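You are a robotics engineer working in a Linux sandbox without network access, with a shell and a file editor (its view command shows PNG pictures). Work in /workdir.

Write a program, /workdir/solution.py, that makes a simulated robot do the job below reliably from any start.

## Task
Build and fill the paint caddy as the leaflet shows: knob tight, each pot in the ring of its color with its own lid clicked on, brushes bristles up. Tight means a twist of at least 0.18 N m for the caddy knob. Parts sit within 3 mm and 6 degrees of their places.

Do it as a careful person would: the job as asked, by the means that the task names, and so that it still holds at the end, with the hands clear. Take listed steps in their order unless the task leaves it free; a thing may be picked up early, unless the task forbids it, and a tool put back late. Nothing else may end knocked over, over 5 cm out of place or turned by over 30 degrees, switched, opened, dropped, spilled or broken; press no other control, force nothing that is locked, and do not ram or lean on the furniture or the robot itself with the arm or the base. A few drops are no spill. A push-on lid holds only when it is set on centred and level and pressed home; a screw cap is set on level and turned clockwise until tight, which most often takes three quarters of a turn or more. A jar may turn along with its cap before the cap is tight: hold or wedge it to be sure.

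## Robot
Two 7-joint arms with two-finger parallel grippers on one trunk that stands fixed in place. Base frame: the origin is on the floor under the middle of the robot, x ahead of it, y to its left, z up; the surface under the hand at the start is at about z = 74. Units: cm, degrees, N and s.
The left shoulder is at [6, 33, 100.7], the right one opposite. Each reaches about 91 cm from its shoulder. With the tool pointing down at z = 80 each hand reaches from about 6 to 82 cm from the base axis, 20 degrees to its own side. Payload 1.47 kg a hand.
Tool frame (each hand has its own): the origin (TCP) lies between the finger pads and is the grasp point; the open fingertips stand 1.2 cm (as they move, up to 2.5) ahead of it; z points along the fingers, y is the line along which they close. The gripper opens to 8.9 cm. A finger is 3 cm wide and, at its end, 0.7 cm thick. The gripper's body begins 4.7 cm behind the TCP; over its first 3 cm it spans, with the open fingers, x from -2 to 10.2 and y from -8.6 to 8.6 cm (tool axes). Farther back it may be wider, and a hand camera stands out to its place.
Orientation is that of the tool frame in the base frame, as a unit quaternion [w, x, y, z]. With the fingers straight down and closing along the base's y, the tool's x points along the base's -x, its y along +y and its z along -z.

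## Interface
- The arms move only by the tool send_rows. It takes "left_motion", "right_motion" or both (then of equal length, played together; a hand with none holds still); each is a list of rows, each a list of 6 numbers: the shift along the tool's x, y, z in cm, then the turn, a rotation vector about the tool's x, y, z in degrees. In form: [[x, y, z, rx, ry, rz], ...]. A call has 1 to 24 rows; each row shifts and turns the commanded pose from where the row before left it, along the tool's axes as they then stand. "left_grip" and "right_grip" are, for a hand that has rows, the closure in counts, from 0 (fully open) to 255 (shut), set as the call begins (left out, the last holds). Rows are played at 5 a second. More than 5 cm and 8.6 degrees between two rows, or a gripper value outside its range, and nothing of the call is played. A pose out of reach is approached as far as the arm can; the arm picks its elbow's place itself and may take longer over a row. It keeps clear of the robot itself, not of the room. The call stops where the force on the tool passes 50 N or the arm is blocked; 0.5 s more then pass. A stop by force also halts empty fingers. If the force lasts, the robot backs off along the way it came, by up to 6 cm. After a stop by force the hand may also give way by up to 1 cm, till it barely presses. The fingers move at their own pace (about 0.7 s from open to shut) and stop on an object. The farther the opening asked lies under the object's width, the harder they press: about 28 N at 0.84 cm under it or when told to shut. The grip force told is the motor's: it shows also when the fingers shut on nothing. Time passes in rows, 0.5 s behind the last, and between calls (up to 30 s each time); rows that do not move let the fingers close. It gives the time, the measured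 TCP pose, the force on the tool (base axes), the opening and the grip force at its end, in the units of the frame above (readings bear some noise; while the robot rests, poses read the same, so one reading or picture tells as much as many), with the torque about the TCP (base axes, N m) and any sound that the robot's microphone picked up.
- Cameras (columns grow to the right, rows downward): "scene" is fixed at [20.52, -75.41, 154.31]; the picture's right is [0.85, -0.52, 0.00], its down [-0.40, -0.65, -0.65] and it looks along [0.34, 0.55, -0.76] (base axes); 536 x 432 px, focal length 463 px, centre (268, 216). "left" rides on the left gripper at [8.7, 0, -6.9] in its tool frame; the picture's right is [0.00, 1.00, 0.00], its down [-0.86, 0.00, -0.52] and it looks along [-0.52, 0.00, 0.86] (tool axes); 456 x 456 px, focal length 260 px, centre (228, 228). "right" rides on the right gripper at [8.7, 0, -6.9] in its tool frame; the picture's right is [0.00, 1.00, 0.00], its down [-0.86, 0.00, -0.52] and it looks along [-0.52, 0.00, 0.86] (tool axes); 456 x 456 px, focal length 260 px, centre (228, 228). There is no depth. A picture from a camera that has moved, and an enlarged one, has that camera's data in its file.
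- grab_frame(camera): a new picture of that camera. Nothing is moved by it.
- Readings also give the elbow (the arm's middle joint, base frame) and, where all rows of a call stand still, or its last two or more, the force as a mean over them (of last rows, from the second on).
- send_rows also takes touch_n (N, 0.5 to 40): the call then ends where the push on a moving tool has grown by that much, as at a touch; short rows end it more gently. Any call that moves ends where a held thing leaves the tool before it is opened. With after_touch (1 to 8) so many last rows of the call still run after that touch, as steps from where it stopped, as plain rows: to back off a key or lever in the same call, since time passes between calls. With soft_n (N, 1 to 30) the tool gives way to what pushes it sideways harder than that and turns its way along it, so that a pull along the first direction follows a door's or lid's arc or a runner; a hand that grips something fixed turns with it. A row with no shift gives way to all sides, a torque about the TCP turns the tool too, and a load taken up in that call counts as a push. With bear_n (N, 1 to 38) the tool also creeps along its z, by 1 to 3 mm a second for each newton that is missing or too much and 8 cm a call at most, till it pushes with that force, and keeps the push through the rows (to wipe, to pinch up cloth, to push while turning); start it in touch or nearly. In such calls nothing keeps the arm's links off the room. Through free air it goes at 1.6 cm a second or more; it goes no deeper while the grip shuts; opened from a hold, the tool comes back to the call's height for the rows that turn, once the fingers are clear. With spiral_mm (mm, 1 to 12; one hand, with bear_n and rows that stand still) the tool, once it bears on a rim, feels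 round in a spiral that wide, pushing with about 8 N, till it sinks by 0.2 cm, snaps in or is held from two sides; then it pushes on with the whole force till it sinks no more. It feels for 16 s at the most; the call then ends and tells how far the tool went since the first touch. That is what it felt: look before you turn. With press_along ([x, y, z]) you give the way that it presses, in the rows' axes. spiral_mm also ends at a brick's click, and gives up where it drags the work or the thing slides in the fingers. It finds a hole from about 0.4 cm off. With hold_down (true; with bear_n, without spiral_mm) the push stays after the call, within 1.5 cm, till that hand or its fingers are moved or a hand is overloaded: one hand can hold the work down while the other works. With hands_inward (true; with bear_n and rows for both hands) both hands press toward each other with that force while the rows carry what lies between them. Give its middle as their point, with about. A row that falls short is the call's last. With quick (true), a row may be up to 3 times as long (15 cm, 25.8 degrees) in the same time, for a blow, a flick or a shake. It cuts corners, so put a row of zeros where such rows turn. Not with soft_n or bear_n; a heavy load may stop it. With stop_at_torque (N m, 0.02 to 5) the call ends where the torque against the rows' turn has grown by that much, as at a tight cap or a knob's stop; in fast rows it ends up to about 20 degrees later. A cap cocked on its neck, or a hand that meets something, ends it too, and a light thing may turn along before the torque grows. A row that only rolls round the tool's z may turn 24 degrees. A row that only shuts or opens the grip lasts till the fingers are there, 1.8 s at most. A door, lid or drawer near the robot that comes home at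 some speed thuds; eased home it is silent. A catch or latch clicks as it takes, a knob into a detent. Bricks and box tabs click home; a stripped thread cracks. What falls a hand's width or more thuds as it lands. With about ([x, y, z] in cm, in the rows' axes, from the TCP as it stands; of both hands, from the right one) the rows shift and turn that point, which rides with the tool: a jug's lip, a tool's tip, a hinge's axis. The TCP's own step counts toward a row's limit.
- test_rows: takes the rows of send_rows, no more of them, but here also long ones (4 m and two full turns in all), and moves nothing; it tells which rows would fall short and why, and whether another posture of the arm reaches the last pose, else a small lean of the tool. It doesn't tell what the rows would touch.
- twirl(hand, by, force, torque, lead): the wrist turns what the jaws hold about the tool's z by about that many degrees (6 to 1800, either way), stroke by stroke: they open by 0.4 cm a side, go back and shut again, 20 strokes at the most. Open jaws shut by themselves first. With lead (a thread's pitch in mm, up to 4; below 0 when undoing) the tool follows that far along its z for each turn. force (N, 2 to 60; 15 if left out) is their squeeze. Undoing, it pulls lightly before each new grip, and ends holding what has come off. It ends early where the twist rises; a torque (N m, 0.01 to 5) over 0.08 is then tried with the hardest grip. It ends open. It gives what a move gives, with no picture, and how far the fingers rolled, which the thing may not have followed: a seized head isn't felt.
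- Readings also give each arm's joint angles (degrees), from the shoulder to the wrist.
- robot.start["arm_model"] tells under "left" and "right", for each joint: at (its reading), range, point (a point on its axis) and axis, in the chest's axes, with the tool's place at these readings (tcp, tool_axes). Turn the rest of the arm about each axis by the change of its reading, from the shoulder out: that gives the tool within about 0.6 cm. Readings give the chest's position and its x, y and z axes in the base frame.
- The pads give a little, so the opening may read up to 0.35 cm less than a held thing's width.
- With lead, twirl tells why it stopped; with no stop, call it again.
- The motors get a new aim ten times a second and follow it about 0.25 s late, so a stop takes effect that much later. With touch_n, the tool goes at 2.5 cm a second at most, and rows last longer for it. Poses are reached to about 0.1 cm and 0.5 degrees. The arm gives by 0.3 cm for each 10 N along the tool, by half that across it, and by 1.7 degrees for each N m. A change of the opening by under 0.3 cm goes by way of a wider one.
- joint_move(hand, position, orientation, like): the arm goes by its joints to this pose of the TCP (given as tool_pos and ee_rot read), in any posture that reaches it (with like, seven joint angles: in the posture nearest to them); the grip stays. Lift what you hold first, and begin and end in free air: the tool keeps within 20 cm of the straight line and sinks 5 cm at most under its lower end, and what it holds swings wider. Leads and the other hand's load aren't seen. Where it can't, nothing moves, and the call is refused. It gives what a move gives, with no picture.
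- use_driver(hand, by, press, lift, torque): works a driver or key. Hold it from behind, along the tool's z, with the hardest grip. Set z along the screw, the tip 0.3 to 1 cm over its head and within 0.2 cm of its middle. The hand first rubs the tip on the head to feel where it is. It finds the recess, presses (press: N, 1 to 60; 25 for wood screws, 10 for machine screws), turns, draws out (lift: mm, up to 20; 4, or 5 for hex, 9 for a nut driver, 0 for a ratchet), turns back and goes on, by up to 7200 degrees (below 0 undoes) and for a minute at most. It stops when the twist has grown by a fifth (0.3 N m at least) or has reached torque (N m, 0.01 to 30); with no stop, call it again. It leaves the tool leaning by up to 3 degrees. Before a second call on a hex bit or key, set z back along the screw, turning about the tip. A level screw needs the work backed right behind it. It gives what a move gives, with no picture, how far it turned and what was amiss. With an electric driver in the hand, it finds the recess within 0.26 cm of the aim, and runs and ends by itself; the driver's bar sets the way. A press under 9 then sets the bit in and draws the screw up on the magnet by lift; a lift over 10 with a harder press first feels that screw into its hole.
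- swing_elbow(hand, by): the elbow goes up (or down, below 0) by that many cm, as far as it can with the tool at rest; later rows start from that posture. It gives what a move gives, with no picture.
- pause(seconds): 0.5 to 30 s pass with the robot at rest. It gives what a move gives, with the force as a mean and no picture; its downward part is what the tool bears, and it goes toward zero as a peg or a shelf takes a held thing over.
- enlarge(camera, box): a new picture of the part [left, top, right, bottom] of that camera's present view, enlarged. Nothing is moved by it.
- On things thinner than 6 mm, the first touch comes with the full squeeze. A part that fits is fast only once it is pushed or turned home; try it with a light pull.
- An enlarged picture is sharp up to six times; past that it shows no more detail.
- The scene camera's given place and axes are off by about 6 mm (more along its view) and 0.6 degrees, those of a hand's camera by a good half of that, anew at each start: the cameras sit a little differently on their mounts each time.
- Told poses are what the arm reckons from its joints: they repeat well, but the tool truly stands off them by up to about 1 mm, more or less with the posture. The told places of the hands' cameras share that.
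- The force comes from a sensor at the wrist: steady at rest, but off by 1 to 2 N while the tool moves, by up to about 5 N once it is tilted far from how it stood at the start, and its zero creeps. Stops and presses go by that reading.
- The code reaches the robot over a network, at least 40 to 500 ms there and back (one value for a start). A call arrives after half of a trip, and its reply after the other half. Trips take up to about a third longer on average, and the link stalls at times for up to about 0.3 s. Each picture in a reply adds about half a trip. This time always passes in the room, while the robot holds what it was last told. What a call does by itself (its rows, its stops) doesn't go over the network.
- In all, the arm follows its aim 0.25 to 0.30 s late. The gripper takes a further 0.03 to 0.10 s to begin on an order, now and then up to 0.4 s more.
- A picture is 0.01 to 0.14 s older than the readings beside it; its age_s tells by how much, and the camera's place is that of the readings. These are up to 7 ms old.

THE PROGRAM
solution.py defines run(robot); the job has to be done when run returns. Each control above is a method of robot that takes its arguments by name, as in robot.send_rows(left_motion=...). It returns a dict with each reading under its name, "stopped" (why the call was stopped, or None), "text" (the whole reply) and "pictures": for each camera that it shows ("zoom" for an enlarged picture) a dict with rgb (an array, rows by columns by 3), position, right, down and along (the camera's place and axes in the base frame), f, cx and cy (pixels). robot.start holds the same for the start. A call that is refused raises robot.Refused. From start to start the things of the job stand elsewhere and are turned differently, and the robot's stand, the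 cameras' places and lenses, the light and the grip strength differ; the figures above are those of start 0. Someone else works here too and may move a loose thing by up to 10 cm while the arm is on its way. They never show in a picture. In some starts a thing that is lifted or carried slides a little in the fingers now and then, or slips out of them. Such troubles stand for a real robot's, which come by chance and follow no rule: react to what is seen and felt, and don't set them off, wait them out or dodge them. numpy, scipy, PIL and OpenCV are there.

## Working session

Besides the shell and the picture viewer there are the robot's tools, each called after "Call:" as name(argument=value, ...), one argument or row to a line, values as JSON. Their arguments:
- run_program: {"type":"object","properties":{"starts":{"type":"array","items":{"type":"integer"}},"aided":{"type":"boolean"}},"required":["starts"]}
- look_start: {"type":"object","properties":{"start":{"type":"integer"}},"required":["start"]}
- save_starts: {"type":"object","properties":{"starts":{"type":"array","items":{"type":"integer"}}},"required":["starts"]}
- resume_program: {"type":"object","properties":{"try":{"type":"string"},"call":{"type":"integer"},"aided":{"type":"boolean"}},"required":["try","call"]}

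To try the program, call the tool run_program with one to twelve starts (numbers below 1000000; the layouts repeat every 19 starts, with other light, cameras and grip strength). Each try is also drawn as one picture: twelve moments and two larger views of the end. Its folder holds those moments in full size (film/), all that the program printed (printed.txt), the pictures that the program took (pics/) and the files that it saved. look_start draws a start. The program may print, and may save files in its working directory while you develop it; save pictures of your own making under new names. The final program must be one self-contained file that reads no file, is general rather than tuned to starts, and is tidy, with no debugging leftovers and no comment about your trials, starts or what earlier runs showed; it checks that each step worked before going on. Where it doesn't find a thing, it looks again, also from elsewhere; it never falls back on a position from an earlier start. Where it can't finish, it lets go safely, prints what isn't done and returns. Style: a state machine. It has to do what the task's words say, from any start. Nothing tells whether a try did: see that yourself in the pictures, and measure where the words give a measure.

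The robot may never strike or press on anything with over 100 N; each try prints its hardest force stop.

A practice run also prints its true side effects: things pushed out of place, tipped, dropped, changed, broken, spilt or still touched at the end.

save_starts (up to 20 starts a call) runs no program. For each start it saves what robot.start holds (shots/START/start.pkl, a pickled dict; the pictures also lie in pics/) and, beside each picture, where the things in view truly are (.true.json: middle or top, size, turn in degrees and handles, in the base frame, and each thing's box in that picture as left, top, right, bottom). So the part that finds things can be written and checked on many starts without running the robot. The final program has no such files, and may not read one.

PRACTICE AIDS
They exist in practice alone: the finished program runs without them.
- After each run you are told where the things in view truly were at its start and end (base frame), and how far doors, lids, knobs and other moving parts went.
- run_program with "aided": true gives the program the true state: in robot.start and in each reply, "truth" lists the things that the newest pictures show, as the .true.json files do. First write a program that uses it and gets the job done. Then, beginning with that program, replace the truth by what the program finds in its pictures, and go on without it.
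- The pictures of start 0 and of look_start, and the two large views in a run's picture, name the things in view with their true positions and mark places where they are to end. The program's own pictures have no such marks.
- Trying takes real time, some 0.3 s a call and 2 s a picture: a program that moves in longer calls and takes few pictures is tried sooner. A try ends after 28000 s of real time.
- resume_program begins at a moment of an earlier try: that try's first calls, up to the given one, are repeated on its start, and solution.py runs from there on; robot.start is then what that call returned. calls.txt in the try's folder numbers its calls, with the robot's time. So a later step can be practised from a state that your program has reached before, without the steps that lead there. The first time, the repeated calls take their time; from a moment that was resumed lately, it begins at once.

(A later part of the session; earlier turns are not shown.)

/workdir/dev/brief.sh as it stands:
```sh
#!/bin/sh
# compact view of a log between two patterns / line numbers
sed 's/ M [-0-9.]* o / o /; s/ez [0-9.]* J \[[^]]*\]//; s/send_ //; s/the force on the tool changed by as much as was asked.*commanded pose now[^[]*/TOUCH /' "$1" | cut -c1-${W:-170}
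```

View /workdir/runs/027_start129/film.png

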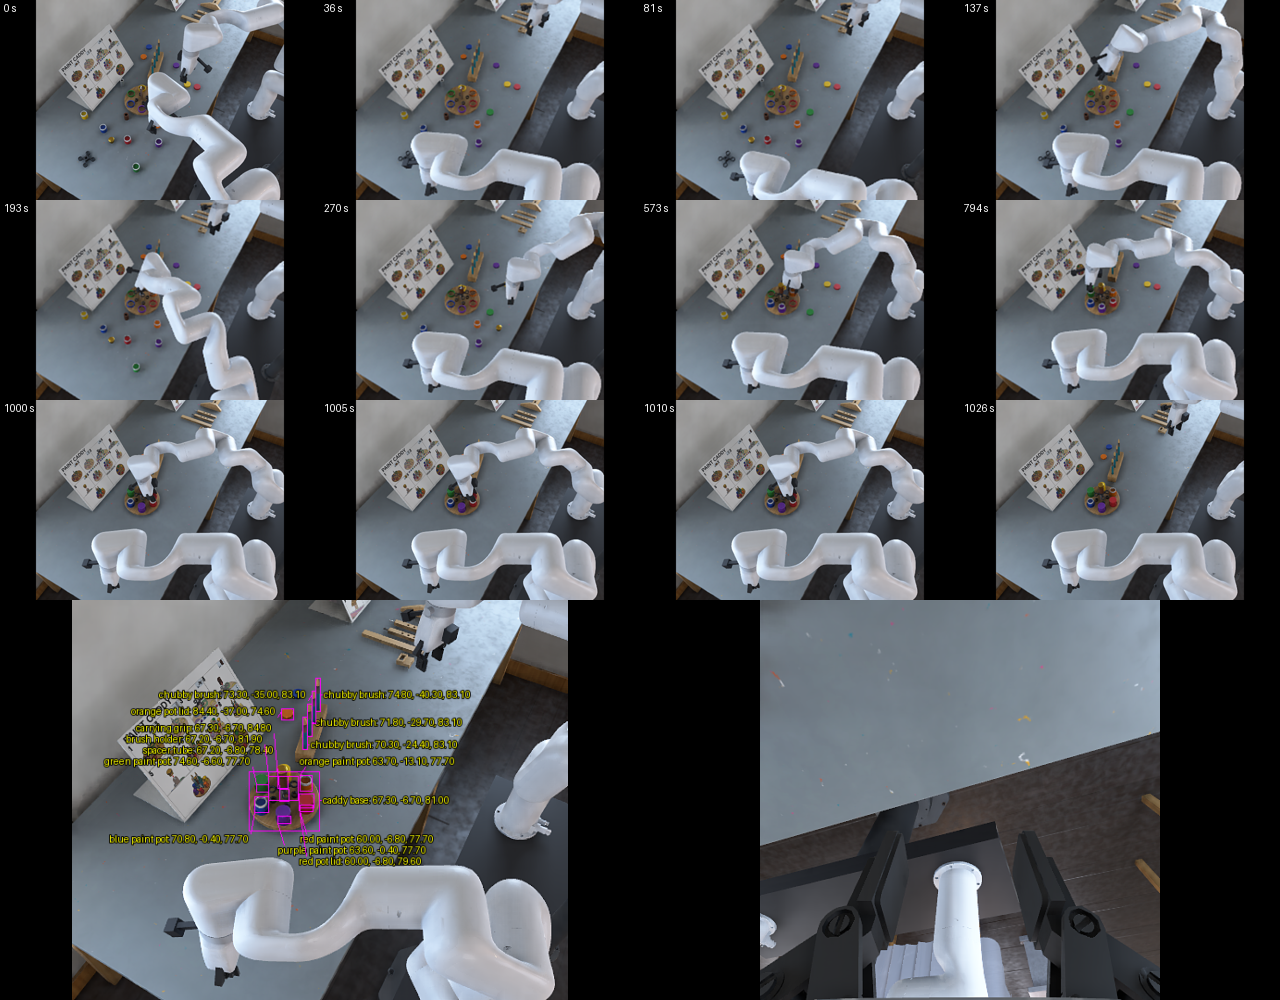

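```bash
cd /workdir && sed -n '575,708p' runs/027_start129/log.txt > /tmp/l.txt; W=230 sh dev/brief.sh /tmp/l.txt; tail -12 runs/027_start129/log.txt | cut -c1-220
```

```text
 848.0    #408 r 24 {'right_grip': 92} p [62.44, -40.67, 91.33] F [0.8, 0.3, 0.1] o 5.64   
 849.7    #409 r 5 {'right_grip': 92} p [62.41, -40.72, 85.32] F [0.7, 0.3, 0.0] o 5.64   
 849.7       fit LID pic#410 s0.95 v1.00 at [ 62.37 -40.66  73.99] shift [ 0.02 -0.   -0.01] turn [0. 0. 0.] tilt 0.0
 849.7 GRASP purple lid
 851.5    #411 r 5  p [62.28, -40.66, 78.36] F [0.6, 0.2, 0.1] o 5.64   
 851.5       fit LID pic#412 s0.93 v1.00 at [ 62.35 -40.66  73.99] shift [-0.02  0.   -0.01] turn [0. 0. 0.] tilt 0.0
 852.9    #413 r 3  p [62.33, -40.78, 78.47] F [0.4, 0.2, 0.1] o 5.64   
 854.6    #414 r 3 {'touch_n': 5} p [62.25, -40.67, 76.66] F [0.5, 0.4, 0.0] o 5.64   
 856.2    #415 r 1 {'right_grip': 255} p [62.28, -40.64, 76.66] F [0.3, 0.2, 0.1] o 4.08   
 856.2 LIFT purple lid
 857.4    #416 r 3  p [62.26, -40.68, 79.17] F [0.6, 0.2, 0.0] o 4.08   
 857.4       hold: pic#417 s 0.93 origin in tool [0.07 0.01 2.68] change [ 0.07  0.01 -0.  ] turn [ 0.09  0.   -0.  ] True
 857.4 CARRY purple lid
 862.8    #418 r 24  p [63.01, -16.22, 94.21] F [-0.4, 1.3, -0.4] o 0.0  stopped in row 19 (right hand): the held thing left the tool; the commanded pose is now the measured one ['heard: thud']
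 862.8 TROUBLE the right hand did not get where it was sent (stopped in row 19 (right hand): the held thing left the tool; the commanded pose is now the measured one) | 3.3 | right_joint angles: [10.6, 25.6, 7.2, 87.1, -3.3, 67.8,
 862.8   scene pic 419
 862.8 RECOVER purple lid
 864.1    #420 r 3  p [63.04, -16.56, 94.2] F [0.4, 0.2, -0.2] o 0.0   
 865.5    #421 r 4  p [63.04, -16.56, 97.45] F [0.5, 0.2, -0.1] o 0.0   
 865.5 CHOOSE purple lid
 865.5 SEARCH purple lid
 870.4    #422 r 21 {'right_grip': 0} p [62.99, -16.53, 97.46] F [0.5, 0.2, 0.0] o 8.87   
 876.0    #424 r 24 {'right_grip': 0} p [61.14, -17.14, 96.58] F [0.4, 0.4, 0.1] o 8.87   
 876.8    #425 r 1 {'right_grip': 0} p [61.14, -17.14, 96.58] F [0.5, 0.4, 0.0] o 8.87   
 882.4    #427 r 24 {'right_grip': 0} p [63.07, -16.53, 96.26] F [0.6, 0.3, 0.1] o 8.87   
 883.2    #428 r 1 {'right_grip': 0} p [63.07, -16.53, 96.26] F [0.5, 0.3, 0.3] o 8.87   
 883.2       fallen [423, 426, 429] (array([ 63.38, -24.82,  74.51]), 0, np.float64(0.63)) cpu 3.6
 892.6    #430 r 24 {'right_grip': 0} p [61.0, -17.36, 96.21] F [0.4, 0.3, 0.0] o 8.87   
 896.8    #431 r 18 {'right_grip': 0} p [59.55, -17.84, 96.17] F [0.8, 0.4, 0.0] o 8.87   
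 897.8    #432 swing r 0 {'by': 25} p [59.55, -17.84, 96.17] F [0.6, 0.4, 0.0] o 8.87   
 898.8    #434 swing r 0 {'by': 25} p [59.55, -17.84, 96.17] F [0.7, 0.5, 0.1] o 8.87   
 904.2    #435 r 24 {'right_grip': 0} p [68.73, -24.07, 96.63] F [0.6, 0.6, 0.1] o 8.87   
 909.9    #437 r 24 {'right_grip': 0} p [61.64, -32.76, 96.23] F [0.6, 0.5, 0.2] o 8.87   
 909.9       fallen [423, 426, 429, 433, 436, 438] (array([ 63.4 , -24.81,  74.52]), 0, np.float64(0.63)) cpu 3.2
 909.9   found purple lid ('middle', array([ 63.4 , -24.81,  74.53]), 'axis', array([0., 0., 1.]), 'fallen', np.False_, 'carrier', False) cpu 7.7
 909.9 CHOOSE purple lid
 909.9   plan purple lid right cost 2.3 lean 0 at [ 63.4  -24.81  74.  ] tilt 0 yaw 30 -> (76, 0) base cpu 1.7
 909.9 APPROACH purple lid
 920.8    #439 r 24 {'right_grip': 92} p [63.33, -24.85, 95.26] F [0.3, 0.4, 0.1] o 5.68   
 922.9    #440 r 7 {'right_grip': 92} p [63.42, -24.9, 85.14] F [0.7, 0.2, 0.0] o 5.68   
 922.9       fit LID pic#441 s0.93 v1.00 at [ 63.39 -24.84  73.99] shift [ 0.02  0.01 -0.01] turn [0. 0. 0.] tilt 0.0
 922.9 GRASP purple lid
 924.7    #442 r 5  p [63.27, -24.86, 78.35] F [0.5, 0.1, 0.1] o 5.68   
 924.7       fit LID pic#443 s0.89 v0.92 at [ 63.37 -24.84  74.  ] shift [-0.02  0.   -0.  ] turn [0. 0. 0.] tilt 0.0
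 926.1    #444 r 3  p [63.38, -24.88, 78.45] F [0.4, 0.2, 0.1] o 5.68   
 927.8    #445 r 3 {'touch_n': 5} p [63.23, -24.91, 76.65] F [0.8, 0.4, 0.0] o 5.68   
 929.4    #446 r 1 {'right_grip': 255} p [63.23, -24.91, 76.67] F [0.8, 0.4, 0.0] o 4.08   
 929.4 LIFT purple lid
 930.8    #447 r 3  p [63.27, -24.95, 79.18] F [0.4, 0.3, 0.0] o 4.08   
 930.8       hold: pic#448 s 0.90 origin in tool [0.05 0.01 2.65] change [ 0.05  0.01 -0.03] turn [-0.09 -0.    0.  ] True
 930.8 CARRY purple lid
 936.9    #449 r 24  p [63.48, -0.32, 84.73] F [0.6, 0.5, 0.2] o 4.08   
 936.9 ALIGN purple lid
 936.9       hold: pic#450 s 0.81/0.83/0.81/0.81/0.81 origin in tool [0.05 0.01 2.65] change [-0.  0.  0.] turn [0. 0. 0.] True
 936.9       fit BASE pic#451 s0.81 v0.47 at [67.35 -6.6  73.99] shift [ 0.03 -0.01 -0.01] turn [ 0.01  0.01 -0.06] tilt 0.0
 938.6    #452 r 3  p [63.56, -0.45, 83.19] F [0.5, 0.5, 0.3] o 4.08   
 938.6       hold: pic#453 s 0.84/0.86 origin in tool [0.05 0.01 2.65] change [-0.  0.  0.] turn [-0.  0.  0.] True
 938.6       fit BASE pic#454 s0.82 v0.46 at [67.35 -6.62 74.  ] shift [-0.01 -0.02 -0.  ] turn [ 0.01 -0.    0.04] tilt 0.0
 938.6 INSERT purple lid
 940.2    #455 r 3  p [63.57, -0.44, 83.2] F [0.4, 0.3, 0.0] o 4.08   
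 944.2    #456 r 17 {'touch_n': 11} p [63.58, -0.39, 81.56] F [-3.2, -2.0, 9.4] o 4.08   ['heard: snap']
 944.2 RELEASE purple lid
 945.6    #457 r 1 {'right_grip': 109} p [63.56, -0.39, 81.56] F [0.5, 0.3, 0.2] o 5.08   
 946.9    #458 r 3  p [63.51, -0.44, 83.59] F [0.5, 0.4, 0.1] o 5.08   
 948.1    #459 r 3  p [63.56, -0.32, 84.21] F [0.5, 0.4, 0.1] o 5.08   
 948.1 CHECK purple lid
 948.1       fit BASE pic#460 s0.82 v0.52 at [67.35 -6.61 73.99] shift [ 0.01  0.   -0.01] turn [ 0.01  0.   -0.04] tilt 0.0
 948.1       fit LID pic#461 s0.81 v1.00 at [63.66 -0.3  78.92] shift [ 0.05 -0.03  0.03] turn [ 0.1  -0.07 -0.  ] tilt 0.1
 948.1 CHOOSE purple lid
 948.1   plan red lid right cost 2.8 lean -10 at [ 43.46 -31.34  74.  ] tilt 0 yaw 0 -> (-29, 0) base cpu 2.9
 948.1 APPROACH red lid
 957.5    #462 r 24 {'right_grip': 92} p [43.41, -31.46, 85.36] F [0.5, 0.5, 0.0] o 5.68   
 957.5       fit LID pic#463 s0.97 v1.00 at [ 43.47 -31.27  73.99] shift [ 0.02  0.   -0.01] turn [0. 0. 0.] tilt 0.0
 957.5 GRASP red lid
 959.4    #464 r 5  p [43.39, -31.34, 78.63] F [0.6, 0.1, 0.1] o 5.68   
 959.4       fit LID pic#465 s0.96 v1.00 at [ 43.45 -31.28  73.99] shift [-0.03 -0.   -0.01] turn [0. 0. 0.] tilt 0.0
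 960.8    #466 r 3  p [43.39, -31.34, 78.64] F [0.7, 0.3, 0.1] o 5.68   
 962.6    #467 r 3 {'touch_n': 5} p [43.39, -31.31, 76.9] F [0.4, 0.2, 0.0] o 5.68   
 963.6    #468 r 1 {'right_grip': 255} p [43.38, -31.28, 76.9] F [0.5, 0.4, -0.1] o 4.08   
 963.6 LIFT red lid
 964.9    #469 r 3  p [43.37, -31.26, 79.42] F [0.4, 0.0, 0.2] o 4.08   
 964.9       hold: pic#470 s 0.90 origin in tool [0.5  0.   2.85] change [-0.03  0.    0.  ] turn [ 0.07  0.   -0.01] True
 964.9 CARRY red lid
 969.8    #471 r 20  p [60.03, -6.78, 84.93] F [0.5, 0.4, 0.0] o 4.08   
 969.8 ALIGN red lid
 969.8       hold: pic#472 s 0.60/0.30/0.70/0.80/0.80 origin in tool [0.53 0.   2.64] change [ 0.03  0.   -0.21] turn [ 0.08  2.91 -0.01] True
 969.8       fit BASE pic#473 s0.79 v0.32 at [67.34 -6.57 73.99] shift [-0.01  0.04 -0.01] turn [-0.   -0.    0.06] tilt 0.0
 971.5    #474 r 3  p [60.0, -6.66, 83.19] F [0.4, 0.3, 0.0] o 4.08   
 971.5       hold: pic#475 s 0.55/0.27/0.70/0.83/0.83 origin in tool [0.5  0.01 2.47] change [-0.03  0.   -0.17] turn [ 0.1   2.87 -0.01] True
 971.5       fit BASE pic#476 s0.80 v0.29 at [67.35 -6.56 74.03] shift [0.01 0.01 0.03] turn [-0.    0.   -0.03] tilt 0.0
 971.5 INSERT red lid
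 973.2    #477 r 3  p [60.16, -6.64, 83.0] F [0.5, 0.0, 0.1] o 4.08   
 976.0    #478 r 17 {'touch_n': 11} p [60.12, -6.67, 81.73] F [-0.6, -0.4, -0.1] o 4.08  stopped in row 11 (right hand): TOUCH 
 977.4    #479 r 4  p [60.18, -6.65, 84.76] F [0.5, 0.0, -0.3] o 4.08   
 977.4 ALIGN red lid
 977.4       hold: pic#480 s 0.86/0.86 origin in tool [0.5  0.01 2.47] change [ 0. -0.  0.] turn [0. 0. 0.] True
 977.4       fit BASE pic#481 s0.81 v0.28 at [67.33 -6.59 74.01] shift [-0.02 -0.03  0.01] turn [0. 0. 0.] tilt 0.0
 979.0    #482 r 3  p [60.14, -6.62, 83.06] F [0.5, 0.0, 0.2] o 4.08   
 979.0       hold: pic#483 s 0.84/0.84/0.84/0.84/0.84 origin in tool [0.5  0.01 2.47] change [ 0. -0.  0.] turn [0. 0. 0.] True
 979.0       fit BASE pic#484 s0.80 v0.27 at [67.32 -6.58 74.  ] shift [-0.01  0.01  0.  ] turn [-0.01 -0.    0.05] tilt 0.0
 979.0 INSERT red lid
 980.7    #485 r 3  p [60.14, -6.61, 82.96] F [0.6, 0.1, 0.2] o 4.08   
 983.6    #486 r 17 {'touch_n': 11} p [60.18, -6.64, 81.76] F [-1.5, -1.1, 1.4] o 4.08  stopped in row 12 (right hand): TOUCH 
 985.1    #487 r 4  p [60.24, -6.71, 84.81] F [0.5, 0.2, 0.0] o 4.08   
 985.1 ALIGN red lid
 985.1       hold: pic#488 s 0.84/0.83/0.83/0.83/0.83 origin in tool [0.5  0.01 2.47] change [ 0. -0.  0.] turn [-0. -0. -0.] True
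 985.1       fit BASE pic#489 s0.81 v0.28 at [67.35 -6.55 74.  ] shift [ 0.02  0.02 -0.  ] turn [ 0.    0.   -0.02] tilt 0.0
 986.8    #490 r 3  p [60.15, -6.64, 83.06] F [0.5, 0.0, 0.1] o 4.08   
 986.8       hold: pic#491 s 0.84/0.84/0.84/0.85/0.85 origin in tool [0.5  0.01 2.47] change [ 0. -0.  0.] turn [-0.  0. -0.] True
 986.8       fit BASE pic#492 s0.79 v0.27 at [67.34 -6.59 74.  ] shift [-0.01 -0.04  0.  ] turn [-0.01 -0.    0.01] tilt 0.0
 986.8 INSERT red lid
 988.5    #493 r 3  p [60.33, -6.57, 83.06] F [0.4, 0.1, 0.1] o 4.08   
 991.1    #494 r 17 {'touch_n': 11} p [60.31, -6.49, 82.06] F [-6.4, -1.8, 4.6] o 4.08  stopped in row 10 (right hand): TOUCH 
 992.3    #495 r 3  p [60.31, -6.47, 84.78] F [0.4, -0.1, 0.1] o 4.08   
 993.5    #496 r 3  p [60.31, -6.47, 84.77] F [0.5, 0.3, 0.2] o 4.08   
 993.5 ALIGN red lid
 993.5       hold: pic#497 s 0.75/0.24/0.75/0.86 origin in tool [0.44 0.01 2.24] change [-0.05  0.   -0.22] turn [0.04 1.66 0.  ] True
 993.5       fit BASE pic#498 s0.80 v0.30 at [67.34 -6.55 74.02] shift [0.01 0.04 0.02] turn [-0.01  0.   -0.03] tilt 0.0
 995.2    #499 r 3  p [60.24, -6.63, 82.8] F [-1.8, -0.1, 1.2] o 4.08   
 995.2       hold: pic#500 s 0.83/0.83/0.83/0.83/0.83 origin in tool [0.44 0.01 2.24] change [ 0. -0.  0.] turn [ 0. -0. -0.] True
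 995.2       fit BASE pic#501 s0.79 v0.26 at [67.36 -6.59 74.01] shift [ 0.02 -0.04  0.01] turn [-0.    0.01  0.03] tilt 0.0
 995.2 INSERT red lid
 997.0    #502 r 3  p [60.02, -6.63, 82.77] F [0.6, 0.1, 0.3] o 4.08   
 998.9    #503 r 17 {'touch_n': 11} p [60.08, -6.63, 82.08] F [-3.1, -2.4, 3.2] o 4.08  stopped in row 7 (right hand): TOUCH 
1000.1    #504 r 3  p [60.02, -6.69, 84.77] F [0.5, 0.0, 0.2] o 4.08   
1000.1 TROUBLE the red lid does not go into its place | ce: [0.5, 0.0, 0.2] | right_mean force: [0.29, -0.06, 0.44] | right_moment: [-0.01, 0.06, -0.02] | right_opening: 4.08 | right_gripper_force: 28.4 | right_joint angles: [20.6
1000.1   scene pic 505
1000.1 RECOVER red lid
1001.5    #506 r 3  p [60.04, -6.69, 84.79] F [0.6, 0.1, 0.3] o 4.08   
1001.5 TROUBLE there is no place to put the red lid down | rce: [0.6, 0.1, 0.3] | right_mean force: [0.63, 0.22, 0.19] | right_moment: [-0.02, 0.08, -0.01] | right_opening: 4.08 | right_gripper_force: 28.1 | right_joint angles: [2
1001.5   scene pic 507
1001.5 RECOVER red lid
1003.1    #508 r 3  p [60.04, -6.69, 84.79] F [0.7, 0.1, 0.2] o 4.08   
1003.1 TROUBLE there is no place to put the red lid down | force: [0.7, 0.1, 0.2] | right_mean force: [0.71, 0.2, 0.18] | right_moment: [-0.01, 0.1, -0.02] | right_opening: 4.08 | right_gripper_force: 28.3 | right_joint angles: [2
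1011.3    #518 send_ r 3  p [60.04, -6.69, 84.79] F [0.6, 0.1, 0.0] M -0.01 o 4.08 ez 115.8 J [21, 49, 9, 62, -6, 86, 6]  
1011.3 TROUBLE there is no place to put the red lid down | rce: [0.6, 0.1, 0.0] | right_mean force: [0.63, 0.06, 0.01] | right_moment: [-0.02, 0.08, -0.01] | right_opening: 4.08 | right_gripper_force: 27.9 | right_joint 
1011.3   scene pic 519
1011.3 RECOVER red lid
1012.9    #520 send_ r 3  p [60.04, -6.69, 84.79] F [0.6, 0.3, 0.0] M 0.0 o 4.08 ez 115.8 J [21, 49, 9, 62, -6, 86, 6]  
1012.9 TROUBLE there is no place to put the red lid down | force: [0.6, 0.3, 0.0] | right_mean force: [0.53, 0.12, 0.04] | right_moment: [-0.04, 0.09, 0.0] | right_opening: 4.08 | right_gripper_force: 27.8 | right_joint 
1012.9   scene pic 521
1015.9    #522 send_ r 24 {'touch_n': 5} p [60.05, -6.71, 82.23] F [-1.8, -1.0, 1.6] M -0.07 o 4.08 ez 115.32 J [21, 51, 9, 64, -6, 83, 6] stopped in row 10 (right hand): the force on the tool changed by as much as was a
1017.0    #523 send_ r 1 {'right_grip': 92} p [60.05, -6.68, 82.3] F [0.6, 0.1, 0.3] M 0.0 o 5.64 ez 115.32 J [21, 50, 9, 64, -6, 83, 6]  
1019.2    #524 send_ r 8  p [59.94, -6.81, 97.55] F [0.5, 0.1, 0.0] M 0.0 o 5.64 ez 115.1 J [22, 51, 9, 38, -6, 108, 5]  
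1024.6    #525 send_ r 24  p [44.04, -45.96, 105.88] F [0.5, 0.2, 0.0] M 0.01 o 5.64 ez 130.31 J [-8, -15, -9, 117, -2, 78, 1]  
1025.8    #526 send_ r 3  p [44.02, -45.99, 107.93] F [0.5, 0.0, 0.2] M 0.0 o 5.64 ez 130.29 J [-8, -15, -9, 114, -2, 81, 1]  
```

```bash
cd /workdir && cat src/g_job.py
```

```text
# ------------------------------------------------------------------------------------- the job

class State(Enum):
    SURVEY = auto()         # look over the table
    CALIBRATE = auto()      # find how the hand cameras sit, then the parts
    CHOOSE = auto()         # plan the leaflet's next step
    SEARCH = auto()         # look for a part whose place is not known
    FIND_BASE = auto()      # look for the base after it was moved
    APPROACH = auto()       # go over the part and see that it is still there
    RAKE = auto()           # draw a part out of a spot where it cannot be gripped
    GRASP = auto()
    UNSCREW = auto()        # take off a knob that did not go on properly
    LIFT = auto()           # raise the part and see how it is held
    OFFER = auto()          # hold out a part that was on its head to the other hand
    TAKE_OVER = auto()
    CARRY = auto()
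    ALIGN = auto()          # measure the held part and its seat, and line them up
    INSERT = auto()
    TIGHTEN = auto()
    RELEASE = auto()
    CHECK = auto()          # see that the part sits in its place
    PRESS = auto()          # push home a lid that did not click
    INSPECT = auto()        # look at the finished caddy from three sides
    RECOVER = auto()        # free the hand after a step that did not work
    FINISH = auto()


# x, y and yaw of the left hand as it looks over the table; the right hand's are mirrored
STATIONS = ((45, 31, 0), (68, 31, 0), (56, 9, 0))
MORE_STATIONS = ((36, 14, 0), (52, 46, 0), (66, 16, -35), (62, 40, 40))
TILES = [np.array([x, y, TABLE]) for x in (42, 66) for y in (-42, -16, 10, 36)]
HIGH = 21.0                             # a height over the table that clears the caddy and the brushes
KNOB_TURNS = ((1800, 0.25), (900, 0.25), (900, 0.25), (900, 0.2))       # angles and torques (N m) to try
NUDGES = (0.0, 0.0, 0.18, -0.18)        # how far a part is set off its seat at each try
MOST_SETBACKS, MOST_SETBACKS_A_PART, MOST_ATTEMPTS, MOST_STEPS = 30, 8, 24, 900


class Job:
    def __init__(self, robot):
        self.robot, self.bench = robot, Bench()
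        self.hands = [Hand(robot, "left"), Hand(robot, "right")]
        self.survey_views = {hand: [] for hand in self.hands}
        self.hand, self.plan, self.part, self.holding = self.hands[0], None, None, False
        self.jolted = False             # the held part has just met something
        self.retries = self.setbacks = self.inspections = 0
        self.faults = []

    def run(self, state=State.SURVEY):
        for _ in range(MOST_STEPS):
            try:
                state = getattr(self, state.name.lower())()
            except (Trouble, self.robot.Refused) as trouble:
                state = self.setback(trouble)
            if state is State.FINISH:
                break
        self.finish()

    def retry(self, state, trouble):
        """Goes back to a state, unless that has been done too often in a row."""
        self.retries += 1
        if self.retries >= len(NUDGES):
            raise Trouble(trouble)
        return state

    def setback(self, trouble):
        print(f"Trouble: {trouble}")
        self.setbacks, self.retries = self.setbacks + 1, 0
        if self.part:
            self.part.setbacks += (trouble.goal if isinstance(trouble, NoWay) else self.hand.tool,)
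        if self.setbacks > MOST_SETBACKS or self.part and len(self.part.setbacks) > MOST_SETBACKS_A_PART:
            self.faults.append(str(trouble))
            return State.FINISH
        return State.FIND_BASE if isinstance(trouble, BaseMoved) else State.RECOVER

    # ---- moving

    def load(self):
        """Points on the held part, in the tool's frame."""
        if self.holding and self.hand is self.plan.hand:
            return apply(inverse(self.plan.grasp), self.part.shape.skin)
        return np.zeros((0, 3))

    def at_level(self, tool, level, opening):
        """The pose, raised or lowered till the lowest point of the hand and its load is at level."""
        lowest = apply(tool, np.vstack([gripper_skin(round(opening, 1)), self.load()]))[:, 2].min()
        return self.hand.drawn_in(shifted(tool, Z * (level - lowest)))

    def rise_to(self, level):
        goal = self.at_level(self.hand.tool, level, self.hand.opening)
        if goal[2, 3] > self.hand.tool[2, 3]:
            self.hand.move(goal)

    def travel(self, goal, opening=None):
        """Takes the hand, with the part that it holds, to goal by a way that is clear."""
        hand = self.hand
        hand.raise_elbow()
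        legs = hand.route(hand.tool, goal, max(opening or 0, hand.opening), self.bench.obstacles(), self.load())
        if legs is None and opening is not None and opening < hand.opening:
            hand.set_jaws(opening)
            legs = hand.route(hand.tool, goal, opening, self.bench.obstacles())
        if legs is None:
            raise NoWay(hand, goal)
        up, over, down = legs
        hand.move(*up, up[-1], *over, over[-1], *down, opening=opening)
        hand.raise_elbow()

    def other(self, hand):
        return next(other for other in self.hands if other is not hand)

    def park(self, hand):
        self.hand = hand
        hand.swing_out()
        if not hand.is_at(hand.home, 3, 15):
            self.travel(hand.home)
        if hand.elbow_swing > 35 or hand.wrist_flipped:
            hand.unwind(hand.home)

    def take_turn(self, hand):
        """Gets the other hand out of this one's way."""
        self.park(self.other(hand))
        self.hand = hand
        if hand.elbow_swing > 50 or hand.wrist_flipped:
            self.park(hand)

    def views_round(self, centre, radius, aside=0.0):
        """Goes to three sides of a point, and yields a picture from each. aside makes them more slanting."""
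        hand = self.hand
        for roll, lean in ((-110, 0), (0, 20), (110, 0)):
            axes = attitude(bearing(centre - hand.shoulder) + roll * hand.side, lean)
            for level in TABLE + HIGH + np.arange(0, 13, 4):
                goal = self.at_level(pose(centre + axes @ (aside, 0, -6), axes), level, hand.opening)
                body = np.vstack([hand.body(goal, FULL_OPENING), apply(goal, self.load())])
                if hand.strain(goal) < np.inf and clearance(body, self.bench.obstacles(), 2) > 1.5:
                    self.travel(goal, None if self.holding else FULL_OPENING)
                    yield hand.look(centre + np.vstack([circle(0, radius), circle(3, radius)]))
                    break

    def grip(self):
        """The tool's pose that grips the part where it is now, as nearly as can be in the planned way."""
        frames = [self.part.pose @ turn for turn in self.part.shape.symmetries]
        return min(frames, key=lambda frame: angle_between(frame, self.plan.start)) @ self.plan.grasp

    def tool_at(self, height):
        """The tool's pose that has the held part over its target, its underside at this height."""
        target = self.plan.target
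        up = target[:3, 2] if self.plan.carrier else Z
        return shifted(target, up * (height - self.plan.seat)) @ self.plan.grasp

    # ---- measuring

    def holds(self):
        return self.plan.hand.opening > 0.5 * self.part.width

    def sight(self, view, span):
        """Measures where the part is, within span of where it was. It is lost if it is not there."""
        part = self.part
        turn = 12 if part.fallen else 9 * bool(part.shape.period)
        sway = 1.0 * (part.fallen or part.kind is BRUSHES)
        pivot = pose(apply(part.pose, Z * (part.shape.height / 2 if part.fallen else part.kind.high)))
        match = locate(view, part.shape, part.pose, (span, span, 0, 0, 0, turn), (0.5, 0.5, 0.07, sway, sway, turn / 3),
                       pivot, self.bench.obstacles(part))
        if match.support < 0.5 or match.seen < 0.3:
            part.lose(part.pose, part.fallen)
        elif part.fallen:
            self.bench.settle(part, match.pose)
        else:
            part.put(standing(*apply(match.pose, Z * part.kind.high)[:2], yaw_of(match.pose), part.pose[2, 3]))
        if part.carrier is self.bench.rack:
            self.bench.holes = [part.place if apart(hole, part.place) < 2.5 else hole for hole in self.bench.holes]
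        return part.place is not None

    def measure_base(self, view=None):
        base = self.bench.base
        view, others = view or self.hand.look(base.bounds()), self.bench.obstacles(base)
        if self.holding:
            others.append((self.part.shape, view.tool @ inverse(self.plan.grasp)))
        spans, play = (0.8, 0.8, 0, 0, 0, 3), (0.5, 0.5, 0.07, 0.1, 0.1, 2)
        match = locate(view, BASE, on_table(base.pose), spans, play, others=others)
        if match.support < 0.5:
            raise BaseMoved("the base is not where it was")
        base.place = match.pose

    def measure_hold(self, first=False):
        """Measures how the held part lies between the fingers, and tells whether it was seen.

        One picture tells little about depth, so a slide or a swing is believed only if it fits clearly better.
        """
        shape, kind, others = self.part.shape, self.part.kind, self.bench.obstacles()
        view = self.hand.look(Thing(shape, self.hand.tool @ inverse(self.plan.grasp)).bounds(0.7))
        frame = view.tool @ inverse(self.plan.grasp)
        pivot = pose(apply(view.tool, Z * (fingertip(self.part.width) - 0.7)), attitude(bearing(view.tool[:3, 1]) + 90))
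        slender, jolted, self.jolted = kind is BRUSHES, self.jolted, False
        aside, sway = (0.1, 1.0 * first) if slender else (0.3, 0.0)
        spans, play = (0, 0, 0.4, 0, 0, 0), (aside, 0.1, 0.3, 0.3, sway, 0)
        options = [(0.0, locate(view, shape, frame, spans, play, pivot, others))]
        if not first:
            options.append((-0.03, support([view], shape, frame, others)))
        for doubt, shift, swing in ((0.05, 1.6, 0), (0.07, 0.6, 9), (0.1, 1.6, 40)):
            if max(match.support for _, match in options) < 0.85:
                spans, play = (shift, 0, shift, 0, swing, 0), (0.3, 0.1, 0.3, 0.3, 3 * bool(swing), 0)
                doubt = (doubt + 0.03 * slender) * (0.4 if jolted else 1)
                options.append((doubt, locate(view, shape, frame, spans, play, pivot, others)))
        match = likeliest(options)
        if match.support > 0.45:
            self.plan.grasp = inverse(match.pose) @ view.tool
        return match.support > 0.45

    def seat_match(self, view, part):
        """A part on the base laid over a picture, with its pose given in the frame of its seat."""
        pivot, others = part.pose @ pose(Z * part.shape.height / 2), self.bench.obstacles(part)
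        turn = 2 * bool(part.shape.period)
        down, raised = (locate(view, part.shape, part.pose, (0.2, 0.2, rise, 0, 0, 0), (*play, turn), pivot, others)
                        for rise, play in ((0, (0.1, 0.1, 0.05, 0.5, 0.5)), (0.9, (0.05, 0.05, 0.5, 2, 2))))
        match = likeliest([(0.0, down), (0.15 if part.kind is BRUSHES else 0.05, raised)])
        return replace(match, pose=inverse(part.pose) @ match.pose)

    # ---- states: finding things

    def survey(self):
        for self.hand in self.hands:
            self.hand.rise(self.hand.home[2, 3] - self.hand.tool[2, 3])
            self.hand.unwind(self.hand.home)
            self.hand.gains = self.hand.gains * white_balance(self.hand.look())
        for stations in (STATIONS, MORE_STATIONS):
            for self.hand, views in self.survey_views.items():
                for x, y, yaw in stations:
                    position = x, BENCH[:, 1].mean() + y * self.hand.side, 109
                    self.hand.move(pose(position, attitude(yaw * self.hand.side, 20)))
                    views += self.hand.scan()
                self.hand.move(self.hand.home)
            views = [view for views in self.survey_views.values() for view in views]
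            found = best_of(find_base, views), best_of(find_rack, views)
            if all(found):
                self.bench.base.place, self.bench.rack.place = (on_table(match.pose) for match in found)
                self.bench.leaflet.place = find_leaflet(views, self.bench.base.pose)
                return State.CALIBRATE
        self.faults.append("the base or the brush rack is not found")
        return State.FINISH

    def calibrate(self):
        base = self.bench.base
        for hand in self.hands:
            if not hand.calibrated:
                self.take_turn(hand)
                error = mount_error_from(list(self.views_round(base.pose[:3, 3], BASE.radius + 1.5)), base.pose)
                if error is None:
                    raise BaseMoved(f"the {hand.name} camera does not see the base where it was")
                hand.mount_error = error
                self.measure_base()
                hand.calibrated = True
            for view in self.survey_views[hand]:
                view.remount(hand.mount_error)
        self.bench.note([view for views in self.survey_views.values() for view in views])
        return State.CHOOSE

    def search(self):
        part, bench = self.part, self.bench
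        near = bench.base.pose[:3, 3] if part.last_seen is None else part.last_seen
        part.fallen = part.fallen or part.attempts > 4
        for centre in [near, *sorted(TILES, key=lambda tile: np.linalg.norm(tile - near))]:
            self.take_turn(min(self.hands, key=lambda h: np.linalg.norm(h.shoulder - centre) - 8 * (h is self.hand)))
            views = []
            for view in self.views_round(centre, 16):
                views.append(view)
                bench.note([view])
                if part.place is not None:
                    return State.CHOOSE
            if part.kind is BRUSHES:
                bench.follow_rack(views)
            frame = bench.trace(part, views, centre, 16)
            if frame is not None:
                middle = apply(frame, part.shape.middle)
                views += self.views_round(middle - 1.5 * Z, part.shape.size + 3, 8.0)
                frame = bench.trace(part, views, middle, 3, [frame])
            if frame is not None:
                bench.settle(part, frame)
                return State.CHOOSE
        self.faults.append(f"the {part} is not found")
        return State.FINISH

    def find_base(self):
        base = self.bench.base
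        self.rise_to(TABLE + HIGH)
        for centre in [base.pose[:3, 3], *sorted(TILES, key=lambda tile: apart(pose(tile), base.pose))[:3]]:
            for view in self.views_round(centre, BASE.radius + 11):
                match = find_base(view, self.bench.seated())
                if match:
                    base.place = on_table(match.pose)
                    return State.CARRY if self.holding else State.CHOOSE
        raise Trouble("the base is not found")

    # ---- states: moving a part

    def choose(self):
        bench, missing = self.bench, self.bench.missing()
        if bench.base.place is None:
            return State.SURVEY
        if not all(hand.calibrated for hand in self.hands):
            return State.CALIBRATE
        if not missing:
            return State.INSPECT
        self.part = next((part for part in missing if part.place is None), missing[0])
        state = State.SEARCH
        if self.part.place is not None:
            state, self.plan = self.next_move([part for part in missing if part.kind is self.part.kind])
            self.part = self.plan.part
        self.part.attempts += 1
        if self.part.attempts > MOST_ATTEMPTS:
            self.faults.append(f"the {self.part} cannot be got into its place")
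            return State.FINISH
        return state

    def next_move(self, parts):
        """The state that begins a move of one of these parts, or makes way for one, and the plan for it."""
        plan = next_plan(self.bench, self.hands, parts) or clearing_plan(self.bench, self.hands, self.part)
        if plan:
            return State.APPROACH, plan
        plan = Planner(self.bench, self.hands, self.part).raking()
        if plan:
            return State.RAKE, plan
        self.part.lose(self.part.pose, self.part.fallen)
        raise Trouble(f"no hand can get at the {self.part}")

    def rake(self):
        hand, plan = self.plan.hand, self.plan
        on_top, way = plan.start @ plan.grasp, plan.place[:3, 3] - plan.start[:3, 3]
        self.take_turn(hand)
        self.travel(shifted(on_top, Z * 1.5), 0.0)
        self.part.lose(plan.place)
        if hand.feel([shifted(on_top, Z * gap) for gap in np.arange(1.4, -0.9, -0.12)], 3):
            hand.feel([shifted(hand.tool, share * way - 0.2 * Z) for share in np.linspace(0, 1, 20)], 14)
        self.rise_to(TABLE + HIGH)
        return State.CHOOSE

    def approach(self):
        part, planned = self.part, self.plan.start @ self.plan.grasp
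        self.take_turn(self.plan.hand)
        self.travel(self.at_level(planned, max(part.top, TABLE + CRUISE) + 1.5, part.gape), part.gape)
        view = self.hand.look()
        self.bench.note([view])
        if self.sight(view, 2.0):
            room = clearance(self.hand.body(self.grip(), part.gape), self.bench.obstacles(part), 1)
            if room > 0.1 and close(self.grip(), planned, 1, 12):
                return State.GRASP
        return self.retry(State.CHOOSE, f"the {part} is not where it was seen")

    def grasp(self):
        hand, part = self.hand, self.part
        hand.move(self.at_level(self.grip(), part.top + 1.2, hand.opening))
        if not self.sight(hand.look(part.bounds(1.5)), 0.8):
            return State.CHOOSE
        grip, opening = self.grip(), hand.opening
        on_stud = part.kind is KNOBS and apart(part.pose, self.bench.base.pose) < 0.5 and part.top > TABLE + STUD_TOP
        hand.move(self.at_level(grip, part.top + 1.2, opening))
        part.lose(part.pose, part.fallen)
        if not hand.reach(shifted(grip, Z * min(hand.tool[2, 3] - grip[2, 3], 3.0)), grip):
            raise Trouble(f"the fingers met something on their way down to the {part}")
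        hand.set_jaws(0)
        if abs(hand.opening - part.width) > 0.4:
            hand.set_jaws(opening)
            raise Trouble(f"the fingers did not close on the {part}")
        self.holding, self.retries = True, 0
        return State.UNSCREW if on_stud else State.LIFT

    def unscrew(self):
        for _ in range(3):
            self.hand.twirl(-1800)
            if self.hand.opening < KNOBS.width + 0.1:
                self.hand.rise(2.5)
                self.hand.untwist()
                return State.LIFT
        self.holding = False
        self.hand.untwist()
        raise Trouble("the knob does not come off")

    def lift(self):
        lowest = apply(self.hand.tool, self.load())[:, 2].min()
        self.rise_to(max(lowest + 2.5, TABLE + (CRUISE if self.part.kind is BRUSHES else 0)))
        if not self.holds():
            raise Trouble(f"the {self.part} has slipped out")
        self.measure_hold(first=True)
        return State.OFFER if self.plan.place is None else State.CARRY

    def meeting(self):
        cost, giving, taking = Planner(self.bench, self.hands, self.part).meeting(self.plan.hand, self.plan.grasp)
        if cost == np.inf:
            raise Trouble(f"the {self.part} cannot be handed over as it is held")
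        return giving, taking

    def offer(self):
        self.travel(hanging(self.meeting()[0]))
        if not self.holds() or not self.measure_hold():
            raise Trouble(f"the {self.part} is not seen in the hand")
        giving = self.meeting()[0]
        self.hand.swing_in(giving)
        self.hand.move(giving)
        return State.TAKE_OVER

    def take_over(self):
        part, giver, taking = self.part, self.hand, self.meeting()[1]
        taker = self.hand = self.other(giver)
        gape = part.kind.width + 2 * WIDE_GAP
        self.travel(hanging(taking), gape)
        taker.swing_in(taking)
        if not taker.reach(taking @ pose(-Z * 3.5), taking):
            raise Trouble(f"the fingers met something on their way to the {part}")
        taker.set_jaws(0)
        if abs(taker.opening - part.kind.width) > 0.4:
            taker.set_jaws(gape)
            raise Trouble(f"the fingers did not close on the {part}")
        giver.set_jaws(part.gape + 1)
        part.on_head = False
        self.plan = Plan(0.0, part, taker, plain_grasp(part.kind), None, self.bench.seats(part)[0], self.bench.base)
        self.park(giver)
        self.hand = taker
        taker.swing_out()
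        return State.LIFT

    def carry(self):
        if self.plan.final:
            _, seat = Planner(self.bench, self.hands, self.part).on_base(self.hand, self.plan.grasp)
            if seat is None:
                raise Trouble(f"the {self.part} cannot be put in as it is held")
            self.plan.place = seat
        self.travel(self.tool_at(self.plan.gates[0] + 2.5))
        return State.ALIGN

    def align(self):
        hand, plan = self.hand, self.plan
        for gap in (2.5, 0.9) if plan.carrier else (2.5,):
            if not hand.is_at(self.tool_at(plan.gates[0] + gap), 0.5, 2):
                hand.move(self.tool_at(plan.gates[0] + gap))
            before = plan.grasp
            if not self.holds() or not self.measure_hold() and plan.final:
                raise Trouble(f"the {self.part} is not seen in the hand")
            if not close(before, plan.grasp, 0.5, 5):
                return self.retry(State.CARRY, f"the {self.part} keeps sliding in the fingers")
            if plan.final:
                self.measure_base()
        if plan.final and self.part.kind is KNOBS:
            slip = inverse(plain_grasp(KNOBS)) @ plan.grasp
            if np.hypot(*slip[:2, 3]) > 0.2 or abs(slip[2, 3]) > 0.5 or tilt_of(slip) > 3:
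                raise Trouble("the knob sits askew in the fingers")
        return State.INSERT

    def insert(self):
        hand, plan, kind = self.hand, self.plan, self.part.kind
        snaps, screws = plan.final and kind is LIDS, plan.final and kind is KNOBS
        end = release_height(kind, plan.grasp) if plan.final else plan.seat
        bottom = end if end > plan.seat else plan.seat - (0.6 if snaps or not plan.carrier else 0.3)
        heights = [plan.gates[0] + 0.9]
        while heights[-1] > bottom:
            near = any(-0.5 < heights[-1] - level < 0.75 for level in (*plan.gates, plan.seat))
            heights.append(max(heights[-1] - (0.12 if near else 0.45), bottom))
        nudge = NUDGES[self.retries] * heading(bearing(hand.tool[:3, 1]) + 90)
        way = [shifted(self.tool_at(height), nudge) for height in heights]
        hand.move(way[0])
        hand.heard = ""
        hand.feel(way[1:], 11 if snaps else 6 if kind.gates[0] == STUD_TOP and plan.final else 4)
        if not self.holds():
            raise Trouble(f"the {self.part} has slipped out")
        leeway = 0.3 if snaps else 0.55 if plan.carrier else 1.2
        enough = STUD_TOP + 0.1 * (self.retries - 1) if screws else end + leeway
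        if hand.tool[2, 3] < self.tool_at(enough)[2, 3] or snaps and "snap" in hand.heard:
            self.part.fast = snaps and "snap" in hand.heard
            return State.TIGHTEN if screws else State.RELEASE
        self.jolted = True
        self.rise_to(TABLE + plan.gates[0] + 2.5)
        return self.retry(State.ALIGN, f"the {self.part} does not go into its place")

    def tighten(self):
        stopped = next(filter(None, (self.hand.twirl(by, torque=torque) for by, torque in KNOB_TURNS)), "")
        self.holding, self.part.fast = False, "torque asked" in stopped
        self.hand.untwist()
        if not self.part.fast:
            self.part.lose(self.plan.target)
            raise Trouble("the knob does not get tight")
        return State.RELEASE

    def release(self):
        hand, part = self.hand, self.part
        if hand.opening < part.width + NARROW_GAP:
            hand.set_jaws(part.width + NARROW_GAP)
        part.place, part.carrier, part.fallen = self.plan.place, self.plan.carrier, tilt_of(self.plan.target) > 45
        self.holding, self.retries = False, 0
        self.rise_to(max(part.top, TABLE + self.plan.gates[0]) + 2.0)
        if self.plan.carrier is None and (part.fallen or part.setbacks):
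            part.lose(part.pose)
        return State.CHECK if self.plan.final else State.CHOOSE

    # ---- states: making sure

    def check(self):
        part = self.part
        try:
            self.measure_base()
        except BaseMoved:
            part.lose(part.pose)
            raise
        view = self.hand.look(part.bounds(1.0))
        match = self.seat_match(view, part)
        seen = match.support > 0.4
        if part.kind is BRUSHES:
            seen = seen and bristles_up(view, part.pose @ match.pose, self.bench.obstacles(part))
        if part.kind is LIDS and not part.fast:
            if seen and LIDS.is_home(shifted(match.pose, -Z * match.pose[2, 3]), 1.5):
                return State.PRESS
        elif seen and part.kind.is_home(match.pose):
            return State.CHOOSE
        part.lose(part.pose)
        raise Trouble(f"the {part} is not seen in its place")

    def press(self):
        hand, part = self.hand, self.part
        hand.set_jaws(0)
        on_lid = pressing(apply(part.pose, Z * LID.height), hand.tool[:3, :3])
        hand.move(shifted(on_lid, Z * 1.2))
        hand.heard = ""
        pressed = hand.feel([shifted(on_lid, Z * gap) for gap in np.arange(1.1, -1.3, -0.11)], 16)
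        part.fast = pressed or "snap" in hand.heard
        hand.move(shifted(on_lid, Z * 2.5), opening=part.gape)
        return self.retry(State.CHECK, f"the {part} cannot be pressed home")

    def inspect(self):
        self.part, self.inspections = None, self.inspections + 1
        verdicts = {part: [] for part in self.bench.seated() if part.kind in (KNOBS, LIDS, BRUSHES)}
        for view in self.views_round(self.bench.base.pose[:3, 3], BASE.radius + 1.5):
            self.measure_base(view)
            for part, verdict in verdicts.items():
                match = self.seat_match(view, part)
                if match.seen > 0.25:
                    verdict.append(match.support > 0.45 and part.kind.is_home(match.pose, 1.5))
        amiss = [part for part, verdict in verdicts.items()
                 if verdict and not any(verdict) or not (part.fast or part.kind is BRUSHES)]
        for part in amiss:
            part.lose(part.pose)
        return State.CHOOSE if amiss and self.inspections < 3 else State.FINISH

    def recover(self):
        if self.holding and self.hand is not self.plan.hand:
            self.park(self.hand)
            self.hand = self.plan.hand
        hand, part = self.hand, self.part
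        hand.send([hand.STILL] * 3)
        last_held = self.holding and hand.tool @ inverse(self.plan.grasp)
        hand.swing_out()
        if self.holding and self.holds():
            plan = Planner(self.bench, self.hands, part).set_aside(hand, self.plan.grasp)
            if plan is None:
                raise Trouble(f"there is no place to put the {part} down")
            self.plan = plan
            return State.CARRY
        if self.holding:
            self.holding = False
            part.lose(last_held)
        self.rise_to(TABLE + HIGH)
        return State.CHOOSE

    def let_go(self):
        """Sets a part that is still held straight down."""
        if self.holding:
            hand = self.hand = self.plan.hand
            hand.swing_out()
            hand.feel([shifted(hand.tool, -Z * depth) for depth in np.arange(0.3, hand.tool[2, 3] - TABLE, 0.3)], 5)
            hand.set_jaws(self.part.gape)
            self.holding = False
            self.rise_to(TABLE + HIGH)

    def finish(self):
        for step in (self.let_go, partial(self.park, self.hand), partial(self.park, self.other(self.hand))):
            try:
                step()
            except (Trouble, self.robot.Refused) as trouble:
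                self.faults.append(str(trouble))
        if self.bench.missing():
            self.faults.append("not in place: " + ", ".join(map(str, self.bench.missing())))
        print("Not done: " + "; ".join(self.faults) if self.faults else "The caddy is built and filled.")


def run(robot):
    Job(robot).run()
```

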